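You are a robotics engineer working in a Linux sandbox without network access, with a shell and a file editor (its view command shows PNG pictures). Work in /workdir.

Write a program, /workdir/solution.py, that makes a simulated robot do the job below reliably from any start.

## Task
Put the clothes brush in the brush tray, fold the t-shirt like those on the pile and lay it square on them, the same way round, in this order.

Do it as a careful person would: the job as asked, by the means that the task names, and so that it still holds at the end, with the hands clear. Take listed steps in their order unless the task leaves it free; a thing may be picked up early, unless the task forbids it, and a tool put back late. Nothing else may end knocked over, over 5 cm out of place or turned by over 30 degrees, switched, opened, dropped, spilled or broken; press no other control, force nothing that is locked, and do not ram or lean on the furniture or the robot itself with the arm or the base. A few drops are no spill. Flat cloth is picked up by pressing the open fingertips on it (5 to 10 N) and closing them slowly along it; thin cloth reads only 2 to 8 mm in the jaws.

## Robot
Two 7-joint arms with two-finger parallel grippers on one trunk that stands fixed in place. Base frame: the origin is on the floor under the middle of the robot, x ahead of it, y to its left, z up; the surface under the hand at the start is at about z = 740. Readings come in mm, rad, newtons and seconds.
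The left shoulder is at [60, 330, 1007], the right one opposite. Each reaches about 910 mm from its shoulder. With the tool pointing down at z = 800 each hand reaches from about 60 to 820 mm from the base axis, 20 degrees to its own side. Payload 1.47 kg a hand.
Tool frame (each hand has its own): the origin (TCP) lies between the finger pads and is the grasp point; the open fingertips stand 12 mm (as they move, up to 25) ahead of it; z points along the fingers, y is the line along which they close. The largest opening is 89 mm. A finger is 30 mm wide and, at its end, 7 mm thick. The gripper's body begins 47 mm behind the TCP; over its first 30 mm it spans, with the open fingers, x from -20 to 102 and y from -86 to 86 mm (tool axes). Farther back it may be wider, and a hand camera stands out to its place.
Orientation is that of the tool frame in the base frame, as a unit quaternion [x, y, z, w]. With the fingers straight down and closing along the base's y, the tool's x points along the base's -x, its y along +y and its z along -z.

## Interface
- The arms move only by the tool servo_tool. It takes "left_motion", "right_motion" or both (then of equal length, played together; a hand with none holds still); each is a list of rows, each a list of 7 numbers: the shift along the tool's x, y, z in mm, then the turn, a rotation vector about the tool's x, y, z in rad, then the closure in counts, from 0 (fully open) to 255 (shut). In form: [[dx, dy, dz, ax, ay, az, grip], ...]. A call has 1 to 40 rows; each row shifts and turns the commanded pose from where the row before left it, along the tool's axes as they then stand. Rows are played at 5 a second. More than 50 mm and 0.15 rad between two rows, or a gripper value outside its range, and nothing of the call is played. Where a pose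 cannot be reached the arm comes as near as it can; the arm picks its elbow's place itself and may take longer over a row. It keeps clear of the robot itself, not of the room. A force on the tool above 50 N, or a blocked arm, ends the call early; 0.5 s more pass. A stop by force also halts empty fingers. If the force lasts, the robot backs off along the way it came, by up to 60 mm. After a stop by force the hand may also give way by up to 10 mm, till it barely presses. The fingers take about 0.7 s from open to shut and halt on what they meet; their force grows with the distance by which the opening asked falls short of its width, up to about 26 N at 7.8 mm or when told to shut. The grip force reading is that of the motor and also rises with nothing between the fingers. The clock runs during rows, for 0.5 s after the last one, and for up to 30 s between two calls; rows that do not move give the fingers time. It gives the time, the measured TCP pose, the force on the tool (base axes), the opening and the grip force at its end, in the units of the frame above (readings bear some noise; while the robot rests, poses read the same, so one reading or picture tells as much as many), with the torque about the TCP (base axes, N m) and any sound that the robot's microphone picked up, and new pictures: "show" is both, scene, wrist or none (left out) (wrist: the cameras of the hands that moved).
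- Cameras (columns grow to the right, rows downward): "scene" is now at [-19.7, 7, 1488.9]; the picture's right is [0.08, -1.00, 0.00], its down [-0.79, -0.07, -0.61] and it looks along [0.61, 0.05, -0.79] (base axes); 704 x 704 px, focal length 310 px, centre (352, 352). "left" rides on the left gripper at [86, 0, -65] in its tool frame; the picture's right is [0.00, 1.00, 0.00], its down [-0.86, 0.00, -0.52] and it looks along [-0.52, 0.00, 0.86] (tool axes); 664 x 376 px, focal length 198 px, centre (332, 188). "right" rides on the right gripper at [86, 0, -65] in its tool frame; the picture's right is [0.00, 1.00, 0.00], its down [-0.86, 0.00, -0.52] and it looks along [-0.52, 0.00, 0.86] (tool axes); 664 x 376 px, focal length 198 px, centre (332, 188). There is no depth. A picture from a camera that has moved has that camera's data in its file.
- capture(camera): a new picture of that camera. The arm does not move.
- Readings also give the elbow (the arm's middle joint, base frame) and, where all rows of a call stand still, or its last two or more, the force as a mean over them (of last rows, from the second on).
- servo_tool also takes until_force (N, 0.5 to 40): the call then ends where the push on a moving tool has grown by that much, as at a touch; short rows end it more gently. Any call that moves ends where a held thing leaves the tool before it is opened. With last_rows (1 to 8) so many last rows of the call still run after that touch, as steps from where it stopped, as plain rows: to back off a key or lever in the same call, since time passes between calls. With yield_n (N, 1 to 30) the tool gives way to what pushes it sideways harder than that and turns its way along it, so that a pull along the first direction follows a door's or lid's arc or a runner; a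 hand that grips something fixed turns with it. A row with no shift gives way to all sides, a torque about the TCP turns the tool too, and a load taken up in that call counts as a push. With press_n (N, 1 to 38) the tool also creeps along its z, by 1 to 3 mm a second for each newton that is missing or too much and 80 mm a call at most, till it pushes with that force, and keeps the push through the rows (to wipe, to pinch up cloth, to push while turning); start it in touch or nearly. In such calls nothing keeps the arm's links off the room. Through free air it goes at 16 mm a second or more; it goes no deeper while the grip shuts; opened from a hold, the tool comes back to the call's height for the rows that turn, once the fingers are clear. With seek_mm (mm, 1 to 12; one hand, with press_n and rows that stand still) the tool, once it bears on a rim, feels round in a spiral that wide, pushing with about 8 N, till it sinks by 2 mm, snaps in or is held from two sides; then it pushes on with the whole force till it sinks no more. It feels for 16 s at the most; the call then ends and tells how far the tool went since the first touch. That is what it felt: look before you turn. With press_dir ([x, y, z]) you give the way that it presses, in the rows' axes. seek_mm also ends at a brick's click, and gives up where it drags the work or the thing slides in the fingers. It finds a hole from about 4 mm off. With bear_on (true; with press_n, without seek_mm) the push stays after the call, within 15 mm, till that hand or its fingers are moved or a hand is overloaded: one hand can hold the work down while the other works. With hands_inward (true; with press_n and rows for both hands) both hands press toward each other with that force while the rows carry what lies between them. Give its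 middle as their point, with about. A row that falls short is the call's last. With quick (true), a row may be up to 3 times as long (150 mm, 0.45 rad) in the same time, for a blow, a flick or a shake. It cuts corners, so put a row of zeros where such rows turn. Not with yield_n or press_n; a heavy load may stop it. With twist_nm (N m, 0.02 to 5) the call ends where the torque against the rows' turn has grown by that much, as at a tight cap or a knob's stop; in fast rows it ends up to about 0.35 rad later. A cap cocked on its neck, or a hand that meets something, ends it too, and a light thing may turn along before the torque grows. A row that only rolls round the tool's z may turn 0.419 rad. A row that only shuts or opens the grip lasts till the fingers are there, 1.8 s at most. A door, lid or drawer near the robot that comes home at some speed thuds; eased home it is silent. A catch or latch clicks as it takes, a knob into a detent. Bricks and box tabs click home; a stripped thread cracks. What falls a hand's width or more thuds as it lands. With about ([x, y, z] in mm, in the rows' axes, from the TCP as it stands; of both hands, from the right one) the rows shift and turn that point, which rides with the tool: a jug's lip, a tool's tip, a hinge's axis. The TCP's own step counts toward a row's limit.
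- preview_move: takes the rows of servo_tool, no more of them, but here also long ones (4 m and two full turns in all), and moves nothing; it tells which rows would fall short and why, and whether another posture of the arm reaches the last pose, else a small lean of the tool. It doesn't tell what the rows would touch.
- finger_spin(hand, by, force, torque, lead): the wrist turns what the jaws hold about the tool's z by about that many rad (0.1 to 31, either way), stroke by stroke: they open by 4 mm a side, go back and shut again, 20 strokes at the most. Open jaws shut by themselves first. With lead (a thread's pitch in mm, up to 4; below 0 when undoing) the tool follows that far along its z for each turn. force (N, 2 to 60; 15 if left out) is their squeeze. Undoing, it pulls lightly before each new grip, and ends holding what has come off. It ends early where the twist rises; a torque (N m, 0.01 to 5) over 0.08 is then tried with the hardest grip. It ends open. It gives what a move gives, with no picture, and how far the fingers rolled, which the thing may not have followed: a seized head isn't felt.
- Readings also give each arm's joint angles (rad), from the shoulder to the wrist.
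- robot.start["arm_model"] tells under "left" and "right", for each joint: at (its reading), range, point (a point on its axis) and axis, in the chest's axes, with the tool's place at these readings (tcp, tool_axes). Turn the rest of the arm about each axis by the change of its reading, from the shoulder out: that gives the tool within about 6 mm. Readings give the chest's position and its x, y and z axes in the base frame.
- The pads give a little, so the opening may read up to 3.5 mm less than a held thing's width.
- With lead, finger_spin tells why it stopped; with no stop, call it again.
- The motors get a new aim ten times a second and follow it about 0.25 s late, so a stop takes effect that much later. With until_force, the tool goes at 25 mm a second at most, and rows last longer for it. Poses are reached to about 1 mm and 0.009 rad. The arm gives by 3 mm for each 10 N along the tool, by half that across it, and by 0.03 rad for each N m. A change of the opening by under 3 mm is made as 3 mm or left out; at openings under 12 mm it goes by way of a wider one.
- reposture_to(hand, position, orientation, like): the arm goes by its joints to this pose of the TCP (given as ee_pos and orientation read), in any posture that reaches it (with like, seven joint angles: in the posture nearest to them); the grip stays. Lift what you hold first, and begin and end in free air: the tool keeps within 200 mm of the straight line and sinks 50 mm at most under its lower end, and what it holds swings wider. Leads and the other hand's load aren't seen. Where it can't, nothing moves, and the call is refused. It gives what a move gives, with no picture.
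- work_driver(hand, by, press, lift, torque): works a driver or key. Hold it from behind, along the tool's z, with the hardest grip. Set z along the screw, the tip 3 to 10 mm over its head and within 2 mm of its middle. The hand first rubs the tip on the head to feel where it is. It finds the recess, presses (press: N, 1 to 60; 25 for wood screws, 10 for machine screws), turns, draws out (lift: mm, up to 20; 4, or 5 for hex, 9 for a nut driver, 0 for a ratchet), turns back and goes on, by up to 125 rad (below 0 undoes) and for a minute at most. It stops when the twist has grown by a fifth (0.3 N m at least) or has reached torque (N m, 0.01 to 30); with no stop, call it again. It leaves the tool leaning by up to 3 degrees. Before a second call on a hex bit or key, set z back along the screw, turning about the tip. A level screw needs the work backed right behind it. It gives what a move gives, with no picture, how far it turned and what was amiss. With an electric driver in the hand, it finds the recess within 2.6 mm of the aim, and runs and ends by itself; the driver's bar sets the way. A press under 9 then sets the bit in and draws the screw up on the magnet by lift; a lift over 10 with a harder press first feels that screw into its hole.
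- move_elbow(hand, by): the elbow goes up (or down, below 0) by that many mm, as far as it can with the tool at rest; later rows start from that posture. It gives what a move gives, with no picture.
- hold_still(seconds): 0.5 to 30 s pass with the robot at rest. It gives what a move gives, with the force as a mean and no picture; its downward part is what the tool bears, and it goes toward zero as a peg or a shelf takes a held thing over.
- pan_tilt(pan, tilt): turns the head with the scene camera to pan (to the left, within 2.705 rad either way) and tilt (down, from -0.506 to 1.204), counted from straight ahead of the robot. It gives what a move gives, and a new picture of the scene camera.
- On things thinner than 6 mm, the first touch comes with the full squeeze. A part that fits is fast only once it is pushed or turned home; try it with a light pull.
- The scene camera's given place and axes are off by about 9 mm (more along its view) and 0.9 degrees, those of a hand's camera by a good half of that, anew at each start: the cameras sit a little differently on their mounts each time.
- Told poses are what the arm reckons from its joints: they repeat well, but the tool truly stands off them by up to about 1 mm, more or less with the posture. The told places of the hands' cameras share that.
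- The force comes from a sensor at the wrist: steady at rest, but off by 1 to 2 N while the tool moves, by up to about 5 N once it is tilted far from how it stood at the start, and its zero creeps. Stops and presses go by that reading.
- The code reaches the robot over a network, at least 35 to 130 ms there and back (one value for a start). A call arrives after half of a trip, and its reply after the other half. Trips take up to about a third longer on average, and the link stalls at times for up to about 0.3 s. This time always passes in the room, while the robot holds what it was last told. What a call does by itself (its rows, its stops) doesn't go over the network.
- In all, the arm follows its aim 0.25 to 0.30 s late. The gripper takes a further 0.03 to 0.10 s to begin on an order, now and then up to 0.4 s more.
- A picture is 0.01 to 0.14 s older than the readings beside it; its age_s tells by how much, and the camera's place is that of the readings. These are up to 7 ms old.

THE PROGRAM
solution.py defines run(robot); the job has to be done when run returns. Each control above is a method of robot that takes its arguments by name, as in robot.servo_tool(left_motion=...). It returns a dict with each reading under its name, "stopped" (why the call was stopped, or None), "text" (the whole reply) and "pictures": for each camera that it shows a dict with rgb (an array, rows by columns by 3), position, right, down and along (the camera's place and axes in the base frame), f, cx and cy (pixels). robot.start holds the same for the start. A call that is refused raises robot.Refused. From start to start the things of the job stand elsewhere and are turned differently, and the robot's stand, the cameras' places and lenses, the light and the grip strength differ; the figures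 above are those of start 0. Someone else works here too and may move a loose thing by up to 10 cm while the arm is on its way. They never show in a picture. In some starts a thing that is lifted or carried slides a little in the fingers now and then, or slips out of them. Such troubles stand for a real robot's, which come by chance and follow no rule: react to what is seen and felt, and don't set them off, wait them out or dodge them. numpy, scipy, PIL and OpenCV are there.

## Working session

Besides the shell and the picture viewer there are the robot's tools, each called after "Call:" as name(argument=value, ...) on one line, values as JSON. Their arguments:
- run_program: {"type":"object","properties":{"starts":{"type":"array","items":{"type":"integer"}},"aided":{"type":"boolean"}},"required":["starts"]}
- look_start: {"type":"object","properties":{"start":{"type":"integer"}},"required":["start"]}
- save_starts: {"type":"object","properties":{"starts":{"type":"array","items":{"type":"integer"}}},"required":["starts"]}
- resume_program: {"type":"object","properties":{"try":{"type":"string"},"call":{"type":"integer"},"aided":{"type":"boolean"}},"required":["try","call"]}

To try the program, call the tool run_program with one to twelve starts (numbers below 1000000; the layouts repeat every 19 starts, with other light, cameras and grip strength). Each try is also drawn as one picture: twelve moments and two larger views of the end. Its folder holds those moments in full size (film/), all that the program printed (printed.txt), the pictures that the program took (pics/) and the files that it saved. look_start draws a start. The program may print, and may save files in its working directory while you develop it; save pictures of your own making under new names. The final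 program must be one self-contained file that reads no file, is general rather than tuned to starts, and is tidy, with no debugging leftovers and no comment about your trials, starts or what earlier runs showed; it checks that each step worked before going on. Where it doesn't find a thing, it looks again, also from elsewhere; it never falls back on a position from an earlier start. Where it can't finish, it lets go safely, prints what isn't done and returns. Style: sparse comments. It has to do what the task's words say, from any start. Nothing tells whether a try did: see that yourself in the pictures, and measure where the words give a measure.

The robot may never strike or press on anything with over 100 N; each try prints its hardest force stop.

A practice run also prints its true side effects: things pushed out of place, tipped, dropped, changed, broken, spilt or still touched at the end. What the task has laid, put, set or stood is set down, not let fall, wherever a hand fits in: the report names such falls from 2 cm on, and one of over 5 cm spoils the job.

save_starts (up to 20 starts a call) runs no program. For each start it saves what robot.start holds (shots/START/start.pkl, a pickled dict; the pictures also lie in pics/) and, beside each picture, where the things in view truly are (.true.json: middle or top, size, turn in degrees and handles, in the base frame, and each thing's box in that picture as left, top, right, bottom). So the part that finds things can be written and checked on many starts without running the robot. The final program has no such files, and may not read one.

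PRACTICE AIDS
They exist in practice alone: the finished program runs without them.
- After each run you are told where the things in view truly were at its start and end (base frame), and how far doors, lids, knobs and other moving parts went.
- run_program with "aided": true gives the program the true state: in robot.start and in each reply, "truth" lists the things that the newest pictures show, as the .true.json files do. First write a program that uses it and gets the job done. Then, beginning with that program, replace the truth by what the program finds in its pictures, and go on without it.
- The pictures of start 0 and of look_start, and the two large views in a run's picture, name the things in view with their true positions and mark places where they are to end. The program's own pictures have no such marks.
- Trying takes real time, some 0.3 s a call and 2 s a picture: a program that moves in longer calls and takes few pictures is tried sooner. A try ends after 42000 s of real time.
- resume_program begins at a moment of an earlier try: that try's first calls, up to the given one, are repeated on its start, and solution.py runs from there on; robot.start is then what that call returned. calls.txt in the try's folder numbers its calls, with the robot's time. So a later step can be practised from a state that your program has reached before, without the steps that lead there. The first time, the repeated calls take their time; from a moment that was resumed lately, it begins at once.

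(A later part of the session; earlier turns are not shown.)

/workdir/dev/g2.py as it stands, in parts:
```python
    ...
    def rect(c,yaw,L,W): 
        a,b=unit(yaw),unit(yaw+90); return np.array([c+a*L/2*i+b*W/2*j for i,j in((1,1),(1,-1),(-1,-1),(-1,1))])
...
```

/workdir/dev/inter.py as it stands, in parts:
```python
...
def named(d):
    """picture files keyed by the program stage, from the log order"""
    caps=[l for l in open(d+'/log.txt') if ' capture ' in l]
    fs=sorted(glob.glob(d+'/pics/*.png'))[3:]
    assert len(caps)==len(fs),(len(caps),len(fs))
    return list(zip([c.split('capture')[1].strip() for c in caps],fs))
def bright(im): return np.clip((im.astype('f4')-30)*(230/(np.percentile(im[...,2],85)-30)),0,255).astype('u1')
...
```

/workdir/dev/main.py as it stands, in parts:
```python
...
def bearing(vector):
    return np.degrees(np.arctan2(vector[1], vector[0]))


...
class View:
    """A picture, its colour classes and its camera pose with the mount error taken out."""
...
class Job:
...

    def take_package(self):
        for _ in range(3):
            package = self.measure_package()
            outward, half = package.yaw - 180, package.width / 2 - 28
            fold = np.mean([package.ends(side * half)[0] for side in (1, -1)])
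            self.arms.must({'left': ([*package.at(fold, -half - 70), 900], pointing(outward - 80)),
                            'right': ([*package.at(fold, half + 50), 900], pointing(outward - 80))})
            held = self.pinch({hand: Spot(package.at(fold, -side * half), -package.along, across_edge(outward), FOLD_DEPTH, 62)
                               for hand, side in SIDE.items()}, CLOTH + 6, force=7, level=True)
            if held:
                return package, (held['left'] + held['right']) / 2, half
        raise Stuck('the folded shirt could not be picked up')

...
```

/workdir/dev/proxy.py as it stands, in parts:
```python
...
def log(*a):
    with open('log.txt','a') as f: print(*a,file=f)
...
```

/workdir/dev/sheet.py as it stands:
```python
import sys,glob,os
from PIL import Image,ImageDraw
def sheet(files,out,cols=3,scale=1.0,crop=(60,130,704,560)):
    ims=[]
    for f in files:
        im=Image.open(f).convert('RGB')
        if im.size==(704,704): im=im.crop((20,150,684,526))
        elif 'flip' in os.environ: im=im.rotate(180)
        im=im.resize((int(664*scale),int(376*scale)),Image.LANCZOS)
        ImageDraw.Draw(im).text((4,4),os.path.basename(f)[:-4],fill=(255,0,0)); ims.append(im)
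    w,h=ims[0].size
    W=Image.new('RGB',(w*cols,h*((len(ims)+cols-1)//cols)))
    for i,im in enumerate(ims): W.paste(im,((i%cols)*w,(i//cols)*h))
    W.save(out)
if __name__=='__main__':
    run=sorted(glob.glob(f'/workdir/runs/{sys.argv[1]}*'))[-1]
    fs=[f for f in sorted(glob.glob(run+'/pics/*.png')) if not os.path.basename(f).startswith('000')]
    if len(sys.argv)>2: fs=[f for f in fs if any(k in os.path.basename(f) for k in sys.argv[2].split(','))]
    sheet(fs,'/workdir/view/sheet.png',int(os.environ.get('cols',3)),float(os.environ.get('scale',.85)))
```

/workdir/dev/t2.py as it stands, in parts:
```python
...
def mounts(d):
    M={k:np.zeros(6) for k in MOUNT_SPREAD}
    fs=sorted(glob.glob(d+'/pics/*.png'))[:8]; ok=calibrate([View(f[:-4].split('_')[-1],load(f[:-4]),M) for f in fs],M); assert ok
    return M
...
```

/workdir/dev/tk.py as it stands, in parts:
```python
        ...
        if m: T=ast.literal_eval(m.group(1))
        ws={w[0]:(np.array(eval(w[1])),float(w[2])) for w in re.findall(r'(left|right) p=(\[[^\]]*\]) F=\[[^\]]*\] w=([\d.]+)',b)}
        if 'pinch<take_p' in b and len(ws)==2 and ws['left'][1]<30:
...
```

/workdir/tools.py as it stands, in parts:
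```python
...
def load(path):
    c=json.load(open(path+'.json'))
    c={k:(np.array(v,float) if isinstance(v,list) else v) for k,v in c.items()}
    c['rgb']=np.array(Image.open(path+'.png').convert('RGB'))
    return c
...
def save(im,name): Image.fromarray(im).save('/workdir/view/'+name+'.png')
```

View /workdir/view/m.png

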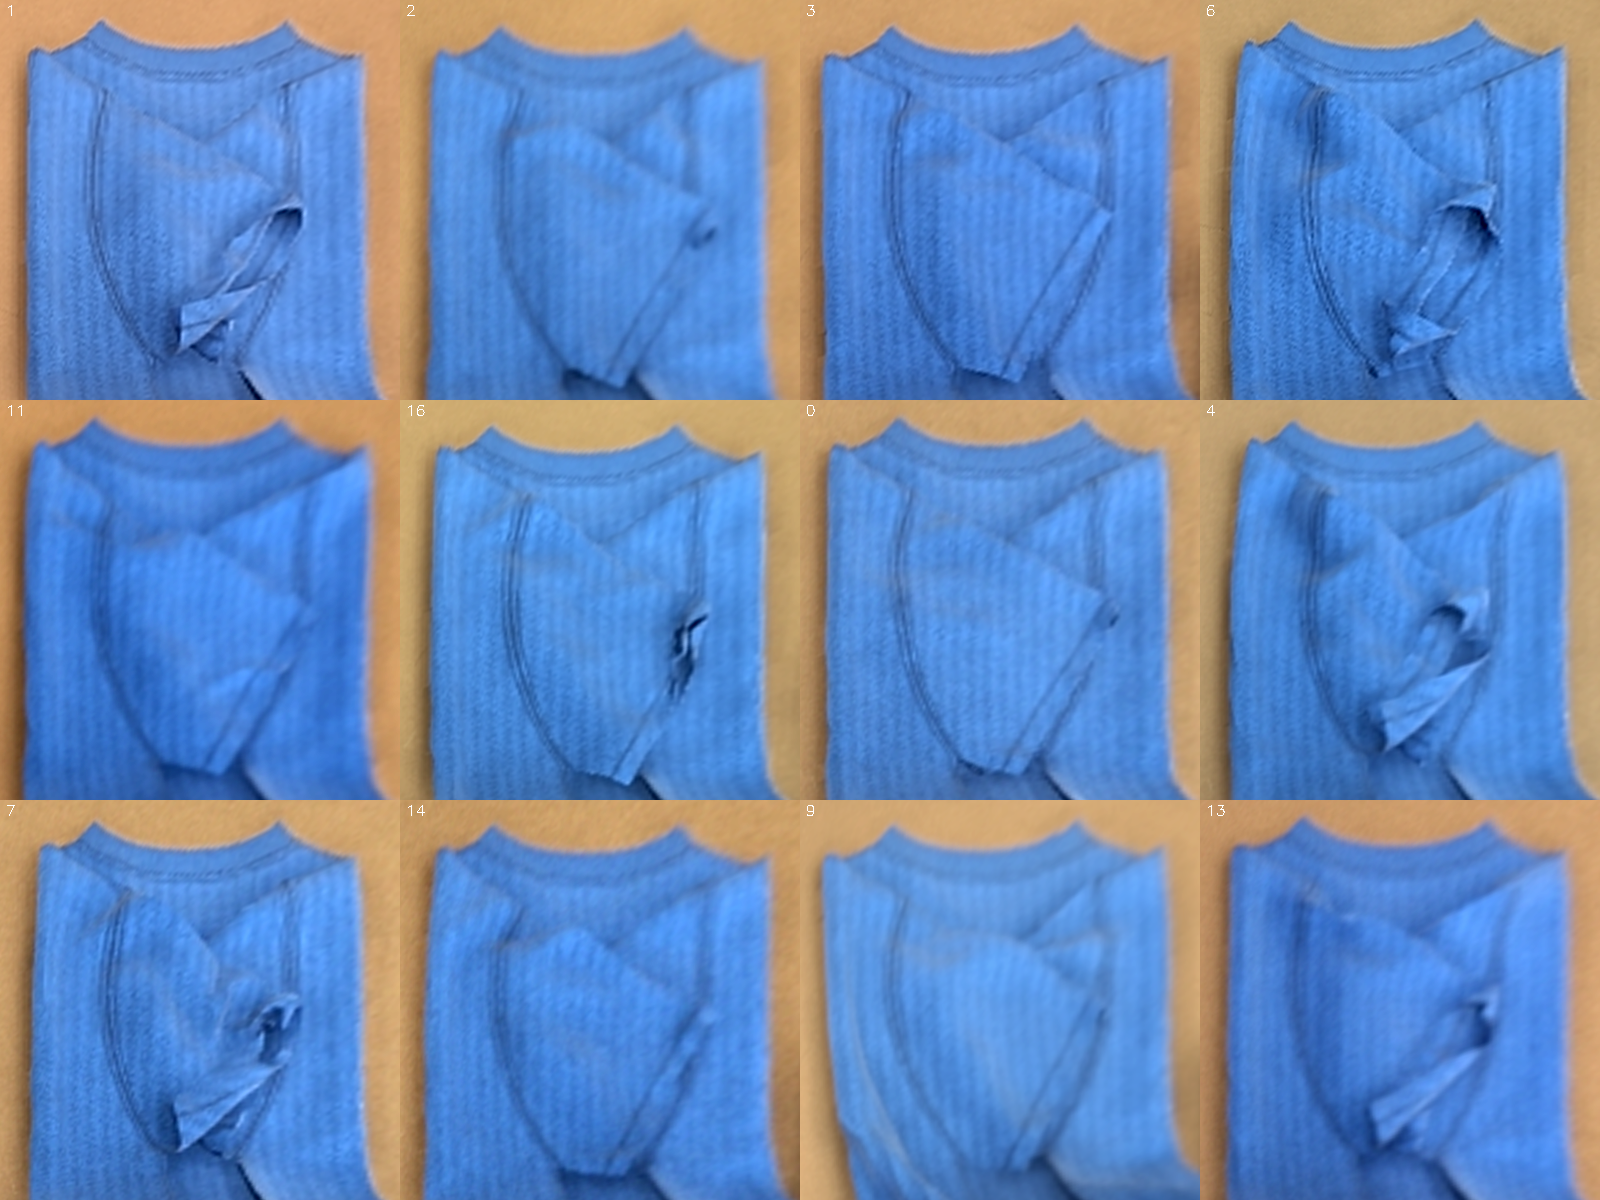

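```bash
cd /workdir; ls runs/009_start1/pics | tail -22; tail -30 runs/009_start1/log.txt | cut -c1-420; cat dev/scenes.py
```

```text
069_right.json
069_right.png
071_scene.json
071_scene.png
072_left.json
072_left.png
072_right.json
072_right.png
073_scene.json
073_scene.png
074_left.json
074_left.png
074_right.json
074_right.png
075_scene.json
075_scene.png
082_right.json
082_right.png
085_left.json
085_left.png
087_scene.json
087_scene.png
    left p=[549.3, -244.7, 1192.0] F=[0.5, -0.3, 1.0] w=7.6 g=18.1 
    right p=[558.8, -479.1, 1197.0] F=[0.8, 0.0, -1.1] w=9.2 g=22.8
    TRUTH {'name': 'blue t-shirt', 'centre': [567.0, -365.0, 1035.0], 'corners': [[583.0, -498.0, 1078.0], [599.0, -244.0, 1029.0], [534.0, -241.0, 911.0], [544.0, -506.0, 878.0]], 'top_z': 1200.0, 'own_corners': [[568.0, -292.0, 896.0], [566.0, -425.0, 900.0], [540.0, -337.0, 954.0], [586.0, -359.0, 930.0]], 'lies_open': 0.06, 'neck': [589.0, -381.0, 837.0]}
[4663s clk 132.9] lay stop=None 
    left p=[213.9, -260.3, 820.3] F=[3.7, -0.4, 6.2] w=7.9 g=19.8 
    right p=[219.0, -486.9, 819.2] F=[3.0, 0.2, 8.2] w=9.2 g=22.2
    TRUTH {'name': 'blue t-shirt', 'centre': [337.0, -371.0, 794.0], 'corners': [[508.0, -524.0, 765.0], [517.0, -239.0, 786.0], [210.0, -233.0, 787.0], [209.0, -513.0, 793.0]], 'top_z': 822.0, 'own_corners': [[453.0, -290.0, 790.0], [439.0, -438.0, 783.0], [412.0, -347.0, 795.0], [451.0, -363.0, 797.0]], 'lies_open': 0.29, 'neck': [533.0, -395.0, 781.0]}
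[4825s clk 136.2] release stop=None 
    left p=[154.8, -260.9, 886.5] F=[0.6, -0.4, 0.0] w=44.9 g=0.1 
    right p=[160.6, -488.4, 886.0] F=[-0.7, 0.4, 0.5] w=44.4 g=0.1
[4830s clk 138.7] away stop=None 
    left p=[274.7, -112.3, 987.0] F=[0.3, -0.1, -0.3] w=44.9 g=0.1 
    right p=[280.5, -487.6, 986.0] F=[-0.6, 0.4, 0.4] w=44.4 g=0.0
[4839s clk 142.5] away stop=None 
    left p=[401.8, 331.4, 1000.8] F=[0.4, -0.4, -0.6] w=44.9 g=0.2 
    right p=[419.7, -400.0, 999.3] F=[0.3, -0.1, -0.1] w=44.4 g=0.0
[4849s clk 145.8] home stop=None 
    right p=[399.9, -330.6, 1000.0] F=[0.1, -0.1, 0.0] w=44.4 g=0.0
[4852s clk 147.0] open stop=None 
    right p=[399.9, -330.5, 999.8] F=[0.3, 0.0, 0.0] w=88.8 g=0.0
[4856s clk 148.6] look stop=None 
    right p=[389.9, -322.0, 1095.9] F=[-0.3, 0.4, 0.6] w=88.8 g=0.1
[4862s clk 151.0] away stop=None 
    right p=[501.0, -449.9, 1098.4] F=[0.1, -0.1, 0.3] w=88.8 g=0.1
[4872s clk 154.2] look stop=None 
    left p=[392.1, -95.2, 938.9] F=[0.5, 0.1, 0.3] w=45.1 g=0.1
[4881s clk 157.4] away stop=None 
    left p=[399.8, 330.3, 1001.1] F=[1.2, -0.5, -0.2] w=44.9 g=0.0 
    right p=[451.8, -100.7, 1050.4] F=[0.1, 0.3, -0.2] w=88.8 g=0.1
    TRUTH {'name': 'blue t-shirt', 'centre': [332.0, -372.0, 791.0], 'corners': [[504.0, -525.0, 764.0], [514.0, -239.0, 786.0], [182.0, -241.0, 784.0], [171.0, -502.0, 762.0]], 'top_z': 820.0, 'own_corners': [[451.0, -290.0, 790.0], [437.0, -438.0, 783.0], [409.0, -348.0, 795.0], [448.0, -364.0, 798.0]], 'lies_open': 0.31, 'neck': [529.0, -396.0, 781.0]}
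import sys,glob,os
sys.path.insert(0,'/workdir/dev')
from sheet import sheet
# usage: scenes.py RUN idx_from_end,... starts...
run=sys.argv[1]; idx=[int(i) for i in sys.argv[2].split(',')]
from PIL import Image,ImageDraw
ims=[]
for s in sys.argv[3:]:
    fs=sorted(glob.glob(f'/workdir/runs/{run}_start{s}/pics/*scene.png'))
    for i in idx:
        try: f=fs[i]
        except IndexError: f=fs[-1]
        im=Image.open(f).convert('RGB').crop((90,170,640,520))
        ImageDraw.Draw(im).text((4,4),f's{s} '+os.path.basename(f)[:-4],fill=(255,0,0)); ims.append(im)
cols=int(os.environ.get('cols',3)); w,h=ims[0].size
W=Image.new('RGB',(w*cols,h*((len(ims)+cols-1)//cols)))
for i,im in enumerate(ims): W.paste(im,((i%cols)*w,(i//cols)*h))
W.save('/workdir/view/sheet.png')
```

```bash
cd /workdir; for s in 0 1 2 3 4 5 6 7 9 12 14 18; do echo "== $s"; grep -A3 "clk" runs/009_start$s/log.txt | grep -B3 "TRUTH {'name': 'blue" | tail -22 | head -16 | sed -e "s/'corners.*'top_z/'top_z/" -e "s/F=[^]]*]//" | cut -c1-260 | grep -v "^--" | tr '\n' ' ' | sed 's/\[[0-9]*s clk/\n/g' | sed -e "s/TRUTH {'name': 'blue t-shirt',//" -e "s/'own_corners.*'neck'/neck/" | tr -s ' '; echo; done 2>&1 | head -90; python - <<'EOF'
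from PIL import Image
ims=[Image.open(f'/workdir/runs/009_start1/pics/{n}_scene.png').convert('RGB').crop((250,100,704,500)).resize((908,800),Image.BICUBIC) for n in ('071','073','075')]
W=Image.new('RGB',(908*2,1600))
for i,im in enumerate(ims): W.paste(im,((i%2)*908,(i//2)*800))
W.save('/workdir/view/m.png')
EOF
```

```text
== 0

 91.9] park stop=None left p=[330.3, 519.3, 1000.9] w=88.7 g=0.0 right p=[327.1, -518.3, 1000.3] w=88.7 g=0.1 'centre': [512.0, 35.0, 750.0], 'top_z': 779.0, neck: [698.0, 34.0, 742.0]} 
 110.1] park stop=None left p=[330.5, 520.4, 998.6] w=86.8 g=0.0 right p=[332.2, -518.3, 1002.7] w=87.1 g=0.1 'centre': [461.0, 74.0, 750.0], 'top_z': 778.0, neck: [306.0, 173.0, 742.0]} 
 129.9] lift stop=None left p=[480.7, 194.3, 1170.1] w=7.2 g=21.8 right p=[361.6, -0.8, 1170.4] w=7.2 g=18.8 'centre': [417.0, 95.0, 991.0], 'top_z': 1165.0, neck: [436.0, 80.0, 795.0]} 
 134.4] carry stop=None left p=[550.4, -298.5, 1167.8] w=6.8 g=20.3 
== 1

 107.2] park stop=None left p=[329.7, 519.9, 1001.2] w=88.3 g=0.0 right p=[330.7, -521.2, 999.8] w=86.8 g=0.0 'centre': [461.0, 74.0, 750.0], 'top_z': 780.0, neck: [307.0, 170.0, 742.0]} 
 125.0] lift stop=None left p=[498.0, 180.4, 1193.4] w=7.9 g=19.8 right p=[376.8, -13.0, 1193.0] w=10.0 g=25.7 'centre': [435.0, 85.0, 1028.0], 'top_z': 1195.0, neck: [436.0, 58.0, 830.0]} 
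 129.5] carry stop=None left p=[549.3, -244.7, 1192.0] w=7.6 g=18.1 right p=[558.8, -479.1, 1197.0] w=9.2 g=22.8 'centre': [567.0, -365.0, 1035.0], 'top_z': 1200.0, neck: [589.0, -381.0, 837.0]} 
 132.9] lay stop=None left p=[213.9, -260.3, 820.3] w=7.9 g=19.8 right p=[219.0, -486.9, 819.2] w=9.2 g=22.2 
== 2

 110.6] park stop=None left p=[331.4, 521.4, 998.6] w=86.9 g=0.1 right p=[331.1, -521.3, 997.3] w=86.9 g=0.2 'centre': [461.0, 70.0, 750.0], 'top_z': 777.0, neck: [306.0, 168.0, 742.0]} 
 131.7] lift stop=None left p=[478.0, 196.2, 1138.4] w=10.3 g=24.5 right p=[351.5, 4.5, 1137.5] w=11.3 g=27.6 'centre': [407.0, 106.0, 1012.0], 'top_z': 1142.0, neck: [404.0, 101.0, 827.0]} 
 136.3] carry stop=None left p=[548.7, -202.6, 1137.4] w=9.6 g=23.7 right p=[563.4, -438.7, 1143.8] w=10.3 g=25.8 'centre': [565.0, -329.0, 1018.0], 'top_z': 1150.0, neck: [587.0, -340.0, 830.0]} 
 140.0] lay stop=None left p=[266.9, -225.7, 824.1] w=10.1 g=24.4 right p=[282.6, -454.9, 823.1] w=10.8 g=27.0 
== 3
 left p=[330.5, 520.9, 1000.6] w=88.3 g=0.1 right p=[332.7, -521.1, 1001.4] w=88.8 g=0.0 'centre': [512.0, 58.0, 751.0], 'top_z': 779.0, neck: [696.0, 66.0, 742.0]} 
 111.9] park stop=None left p=[330.6, 520.1, 1000.9] w=86.8 g=0.1 right p=[328.5, -518.2, 999.4] w=87.1 g=0.1 'centre': [465.0, 71.0, 751.0], 'top_z': 781.0, neck: [309.0, 170.0, 742.0]} 
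 130.7] lift stop=None left p=[479.2, 204.5, 1132.9] w=11.2 g=23.4 right p=[347.0, 16.0, 1131.9] w=10.8 g=22.9 'centre': [409.0, 113.0, 997.0], 'top_z': 1152.0, neck: [418.0, 99.0, 805.0]} 
 136.1] carry stop=None left p=[550.5, -147.0, 1131.2] w=10.0 g=20.7 right p=[558.4, -384.2, 1136.5] w=10.3 g=22.2 
== 4

 105.4] park stop=None left p=[329.2, 520.2, 999.0] w=88.8 g=0.0 right p=[331.2, -520.7, 999.7] w=87.2 g=0.1 'centre': [463.0, 70.0, 750.0], 'top_z': 777.0, neck: [308.0, 171.0, 742.0]} 
 123.8] lift stop=None left p=[475.5, 193.7, 1154.5] w=7.6 g=25.9 right p=[356.1, -1.4, 1155.2] w=7.6 g=20.4 'centre': [416.0, 99.0, 990.0], 'top_z': 1160.0, neck: [432.0, 90.0, 791.0]} 
 128.3] carry stop=None left p=[547.7, -299.6, 1154.8] w=7.6 g=25.3 right p=[554.7, -535.9, 1157.9] w=7.6 g=19.5 'centre': [566.0, -420.0, 998.0], 'top_z': 1167.0, neck: [570.0, -411.0, 804.0]} 
 131.8] lay stop=None left p=[253.6, -307.1, 821.7] w=7.6 g=25.6 right p=[254.0, -534.8, 818.6] w=7.6 g=19.6 
== 5

 115.2] park stop=None left p=[330.8, 520.5, 1000.0] w=87.1 g=0.0 right p=[328.4, -518.3, 1002.6] w=88.6 g=0.0 'centre': [462.0, 81.0, 750.0], 'top_z': 786.0, neck: [307.0, 182.0, 742.0]} 
 134.2] lift stop=None left p=[467.3, 207.0, 1136.1] w=10.1 g=26.3 right p=[341.9, 13.9, 1135.6] w=8.6 g=27.8 'centre': [405.0, 120.0, 994.0], 'top_z': 1152.0, neck: [417.0, 118.0, 800.0]} 
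 138.8] carry stop=None left p=[549.0, -216.0, 1134.9] w=8.6 g=22.7 right p=[557.6, -452.1, 1141.5] w=8.3 g=27.0 'centre': [565.0, -334.0, 1000.0], 'top_z': 1153.0, neck: [577.0, -326.0, 809.0]} 
 142.4] lay stop=None left p=[264.3, -228.7, 822.9] w=9.4 g=23.2 right p=[272.3, -457.0, 818.0] w=8.3 g=26.9 
== 6

 113.6] park stop=None left p=[329.4, 520.9, 999.2] w=86.4 g=0.1 right p=[331.7, -519.9, 1001.8] w=86.8 g=0.0 'centre': [456.0, 77.0, 750.0], 'top_z': 776.0, neck: [303.0, 178.0, 742.0]} 
 138.4] lift stop=None left p=[476.3, 195.3, 1155.5] w=2.4 g=24.7 right p=[354.4, 1.0, 1155.2] w=5.6 g=3.8 'centre': [418.0, 100.0, 946.0], 'top_z': 1144.0, neck: [421.0, 76.0, 742.0]} 
 143.1] carry stop=None left p=[550.7, -250.5, 1150.9] w=2.4 g=25.1 right p=[559.2, -487.5, 1159.3] w=5.2 g=3.5 'centre': [575.0, -374.0, 952.0], 'top_z': 1150.0, neck: [553.0, -361.0, 781.0]} 
 146.8] lay stop=None left p=[250.0, -264.1, 818.0] w=2.4 g=25.2 right p=[258.3, -489.2, 816.9] w=5.6 g=4.5 
== 7

 110.5] park stop=None left p=[330.1, 520.4, 1000.5] w=87.0 g=0.1 right p=[329.2, -522.0, 997.4] w=87.7 g=0.1 'centre': [464.0, 74.0, 750.0], 'top_z': 775.0, neck: [308.0, 170.0, 742.0]} 
 130.9] lift stop=None left p=[481.3, 193.3, 1153.1] w=2.4 g=25.5 right p=[361.3, -5.1, 1153.7] w=6.1 g=22.1 'centre': [428.0, 100.0, 950.0], 'top_z': 1142.0, neck: [446.0, 68.0, 742.0]} 
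 135.5] carry stop=None left p=[549.0, -298.4, 1150.6] w=2.4 g=25.0 right p=[556.6, -534.4, 1157.4] w=5.4 g=20.8 'centre': [573.0, -416.0, 955.0], 'top_z': 1148.0, neck: [601.0, -431.0, 750.0]} 
 139.2] lay stop=None left p=[251.2, -310.0, 817.9] w=2.4 g=25.0 right p=[257.2, -540.5, 818.9] w=5.1 g=19.6 
== 9
 right p=[331.6, -518.6, 1002.5] w=88.7 g=0.0 'centre': [550.0, 16.0, 746.0], 'top_z': 768.0, neck: [850.0, -4.0, 742.0]} 
 94.1] park stop=None left p=[329.7, 519.4, 1001.0] w=88.7 g=0.0 right p=[329.6, -519.7, 999.2] w=88.7 g=0.1 'centre': [690.0, -18.0, 752.0], 'top_z': 788.0, neck: [886.0, -5.0, 742.0]} 
 109.1] park stop=None left p=[331.6, 521.2, 1000.1] w=86.9 g=0.0 right p=[331.4, -520.3, 1001.4] w=87.2 g=0.0 'centre': [685.0, -18.0, 751.0], 'top_z': 786.0, neck: [884.0, -9.0, 742.0]} 
 123.8] carry stop=None left p=[506.0, 133.4, 936.8] w=0.0 g=22.6 right p=[619.2, -69.2, 954.5] w=0.0 g=21.8 
== 12

 114.5] park stop=None left p=[330.7, 520.7, 999.7] w=88.8 g=0.1 right p=[328.4, -519.6, 999.3] w=88.8 g=0.1 'centre': [456.0, 71.0, 750.0], 'top_z': 776.0, neck: [307.0, 165.0, 742.0]} 
 134.9] lift stop=None left p=[501.3, 186.8, 1183.8] w=7.2 g=21.6 right p=[376.8, -7.3, 1182.1] w=7.2 g=24.3 'centre': [433.0, 87.0, 1015.0], 'top_z': 1186.0, neck: [447.0, 70.0, 824.0]} 
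 139.4] carry stop=None left p=[548.3, -198.0, 1182.7] w=6.8 g=20.2 right p=[556.5, -434.1, 1188.3] w=6.8 g=24.0 'centre': [565.0, -325.0, 1024.0], 'top_z': 1192.0, neck: [592.0, -328.0, 833.0]} 
 143.0] lay stop=None left p=[213.5, -212.5, 820.2] w=6.8 g=20.2 right p=[216.3, -439.6, 819.3] w=7.2 g=25.1 
== 14
 left p=[329.0, 519.2, 996.0] w=88.7 g=0.2 right p=[329.7, -520.3, 996.6] w=88.7 g=0.0 'centre': [686.0, 32.0, 752.0], 'top_z': 792.0, neck: [885.0, 62.0, 742.0]} 
 108.0] park stop=None left p=[329.6, 519.7, 1000.5] w=87.7 g=0.1 right p=[330.9, -521.0, 1001.6] w=87.0 g=0.1 'centre': [477.0, 33.0, 752.0], 'top_z': 802.0, neck: [328.0, 160.0, 742.0]} 
 126.8] lift stop=None left p=[501.3, 218.3, 1076.0] w=7.5 g=23.6 right p=[346.3, 46.0, 1075.6] w=8.8 g=27.6 'centre': [375.0, 78.0, 955.0], 'top_z': 1083.0, neck: [287.0, 53.0, 776.0]} 
 131.3] carry stop=None left p=[546.0, -142.6, 1074.3] w=6.8 g=21.4 right p=[555.0, -379.3, 1078.1] w=7.5 g=25.2 
== 18

 112.0] park stop=None left p=[329.9, 519.7, 1000.9] w=87.2 g=0.2 right p=[332.1, -520.2, 998.7] w=86.8 g=0.1 'centre': [458.0, 78.0, 750.0], 'top_z': 780.0, neck: [306.0, 176.0, 742.0]} 
 131.2] lift stop=None left p=[478.9, 203.3, 1149.3] w=7.2 g=18.4 right p=[350.6, 9.5, 1149.4] w=8.0 g=19.0 'centre': [412.0, 108.0, 979.0], 'top_z': 1153.0, neck: [422.0, 95.0, 784.0]} 
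 135.7] carry stop=None left p=[550.8, -259.6, 1146.0] w=6.8 g=17.4 right p=[561.3, -497.7, 1149.8] w=7.6 g=17.8 'centre': [572.0, -381.0, 982.0], 'top_z': 1153.0, neck: [596.0, -381.0, 789.0]} 
 139.2] lay stop=None left p=[252.4, -278.1, 820.2] w=6.8 g=17.7 right p=[264.5, -506.2, 818.0] w=7.2 g=17.0 
```

View /workdir/view/m.png

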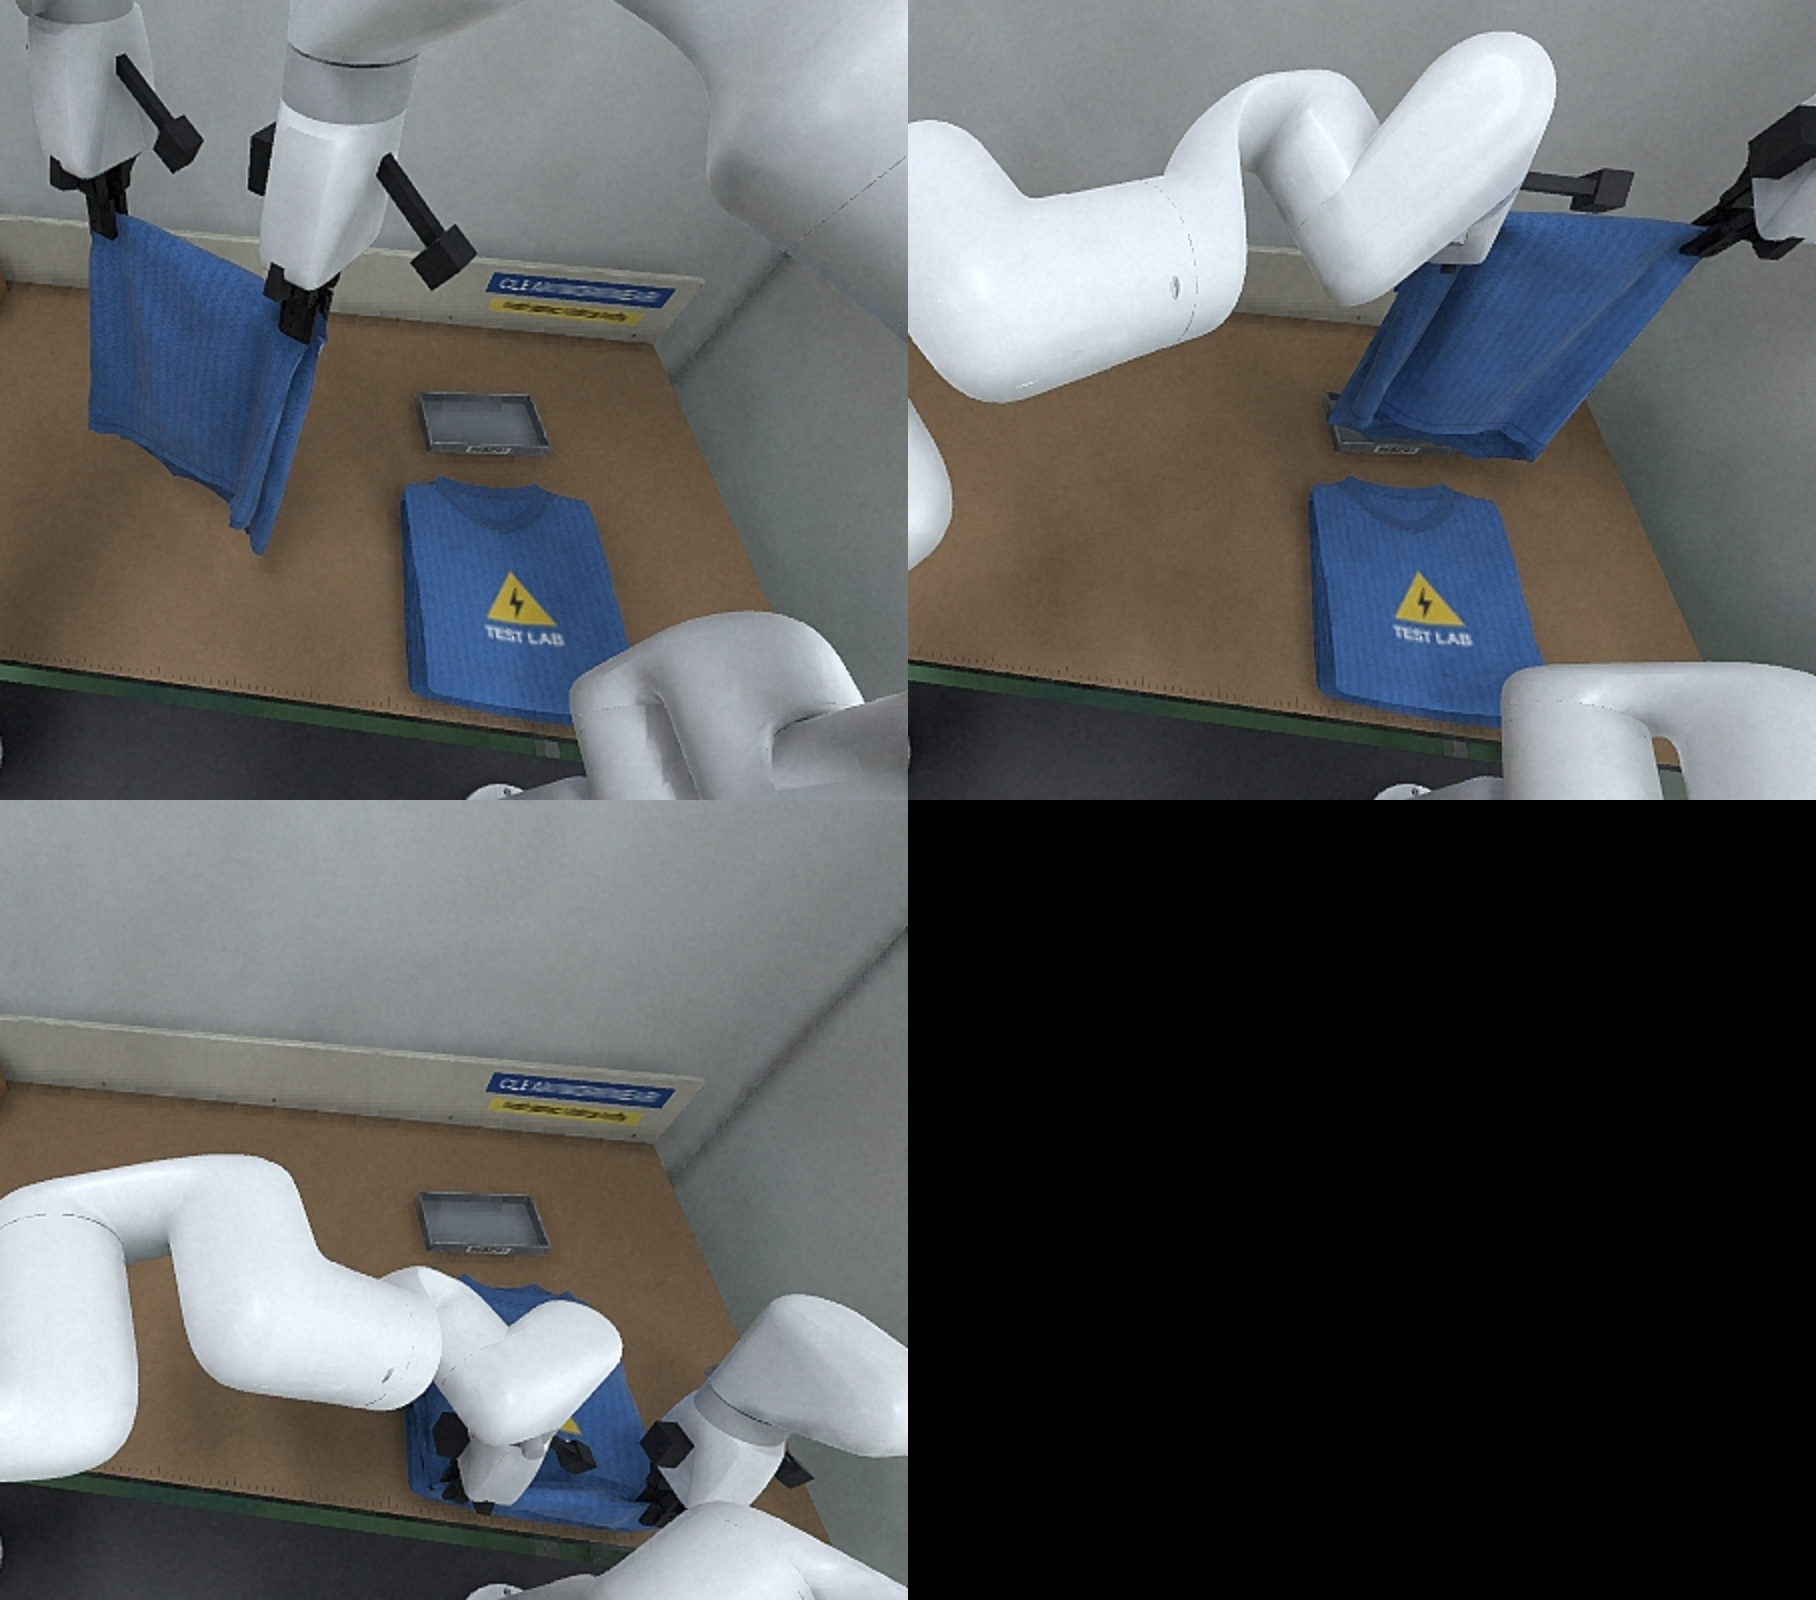

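```bash
cd /workdir/dev; cat tk.py; python tk.py 013; cat > takev.py <<'EOF'
from inter import *
run=sys.argv[1]; tiles=[]
for s in sys.argv[2:]:
    d=f'/workdir/runs/{run}_start{s}'; M=mounts(d); N=named(d)
    L=open(d+'/log.txt').read().split('\n#'); W=[]
    for b in L:
        if 'servo_tool  pinch<take' in b:
            ws={w[0]:np.array(eval(w[1])) for w in re.findall(r'(left|right) p=(\[[^\]]*\])',b)}
            if len(ws)==2: W.append(ws)
    g=W[-1]; mid=(g['left']+g['right'])[:2]/2; yaw=bearing(g['left']-g['right'])-90
    row=[]
    for hand in('left','right'):
        f=[f for n,f in N if 'take_package' in n and 'pinch' in n and n.startswith(hand)][-1]
        c=load(f[:-4]); v=View(hand,c,M); ctr=g[hand][:2]
        im=bright(rect(v,c['rgb'],ctr,yaw,752,140,140,0.7))
        cv2.rectangle(im,(100-21,98),(100+21,102),(255,0,0),1); row.append(im)
    im=np.hstack(row); cv2.putText(im,s,(5,15),0,.5,(255,255,255),1); im[:,-2:]=0; im[-2:]=0; tiles.append(im)
n=4
while len(tiles)%n: tiles.append(tiles[0]*0)
save(np.vstack([np.hstack(tiles[i:i+n]) for i in range(0,len(tiles),n)]),'m')
EOF
python takev.py 013 1 2 3 6 11 16 0 4 7 14 9 13
```

```text
import sys,re,glob,ast
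import numpy as np
for d in sorted(glob.glob(f'/workdir/runs/{sys.argv[1]}_start*')):
    L=open(d+'/log.txt').read().split('\n#'); T=None
    for b in L:
        m=re.search(r"TRUTH (\{'name': 'blue t-shirt.*)",b)
        if m: T=ast.literal_eval(m.group(1))
        ws={w[0]:(np.array(eval(w[1])),float(w[2])) for w in re.findall(r'(left|right) p=(\[[^\]]*\]) F=\[[^\]]*\] w=([\d.]+)',b)}
        if 'pinch<take_p' in b and len(ws)==2 and ws['left'][1]<30:
            l,r=ws['left'][0][:2],ws['right'][0][:2]; mid=(l+r)/2; e=(l-r)/np.linalg.norm(l-r); a=np.array([-e[1],e[0]])
            f=lambda p:(round((np.array(p[:2])-mid)@a),round((np.array(p[:2])-mid)@e))
            print(d.split('start')[1].rjust(3),'sep %.0f'%np.linalg.norm(l-r),'neck',f(T['neck']),'corners',sorted(f(c) for c in T['corners']),'hem',[f(c) for c in T['own_corners'][:2]])
  0 sep 224 neck (300, -8) corners [(-40, -140), (-39, 131), (289, -142), (289, 129)] hem [(274, 40), (271, -37)]
  1 sep 221 neck (304, 1) corners [(-35, 136), (-30, -136), (291, 137), (296, -136)] hem [(277, 35), (277, -32)]
 11 sep 224 neck (296, -7) corners [(-41, -138), (-38, 137), (284, 131), (290, -132)] hem [(273, 47), (258, -65)]
 13 sep 220 neck (305, -2) corners [(-38, -136), (-32, 134), (291, 131), (301, -128)] hem [(275, 45), (257, -72)]
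 14 sep 224 neck (298, -10) corners [(-40, 133), (-37, -140), (287, 128), (291, -134)] hem [(275, 49), (278, -34)]
 16 sep 222 neck (307, -15) corners [(-31, 130), (-26, -139), (297, 123), (300, -138)] hem [(277, 39), (284, -30)]
  2 sep 217 neck (302, -6) corners [(-38, -137), (-38, 129), (290, 131), (296, -132)] hem [(272, 46), (272, -30)]
  3 sep 226 neck (305, -7) corners [(-33, 135), (-29, -137), (288, 138), (295, -140)] hem [(281, 47), (250, -102)]
  4 sep 225 neck (308, -10) corners [(-30, -136), (-29, 132), (296, 127), (307, -124)] hem [(265, 89), (275, -46)]
  6 sep 222 neck (300, -13) corners [(-39, -135), (-35, 133), (292, 123), (297, -126)] hem [(274, 44), (266, -57)]
  7 sep 219 neck (308, -7) corners [(-32, 129), (-27, -138), (297, 130), (303, -129)] hem [(275, 39), (276, -43)]
  9 sep 222 neck (299, 1) corners [(-43, 122), (-41, -121), (280, 138), (297, -133)] hem [(267, 17), (212, -84)]
```

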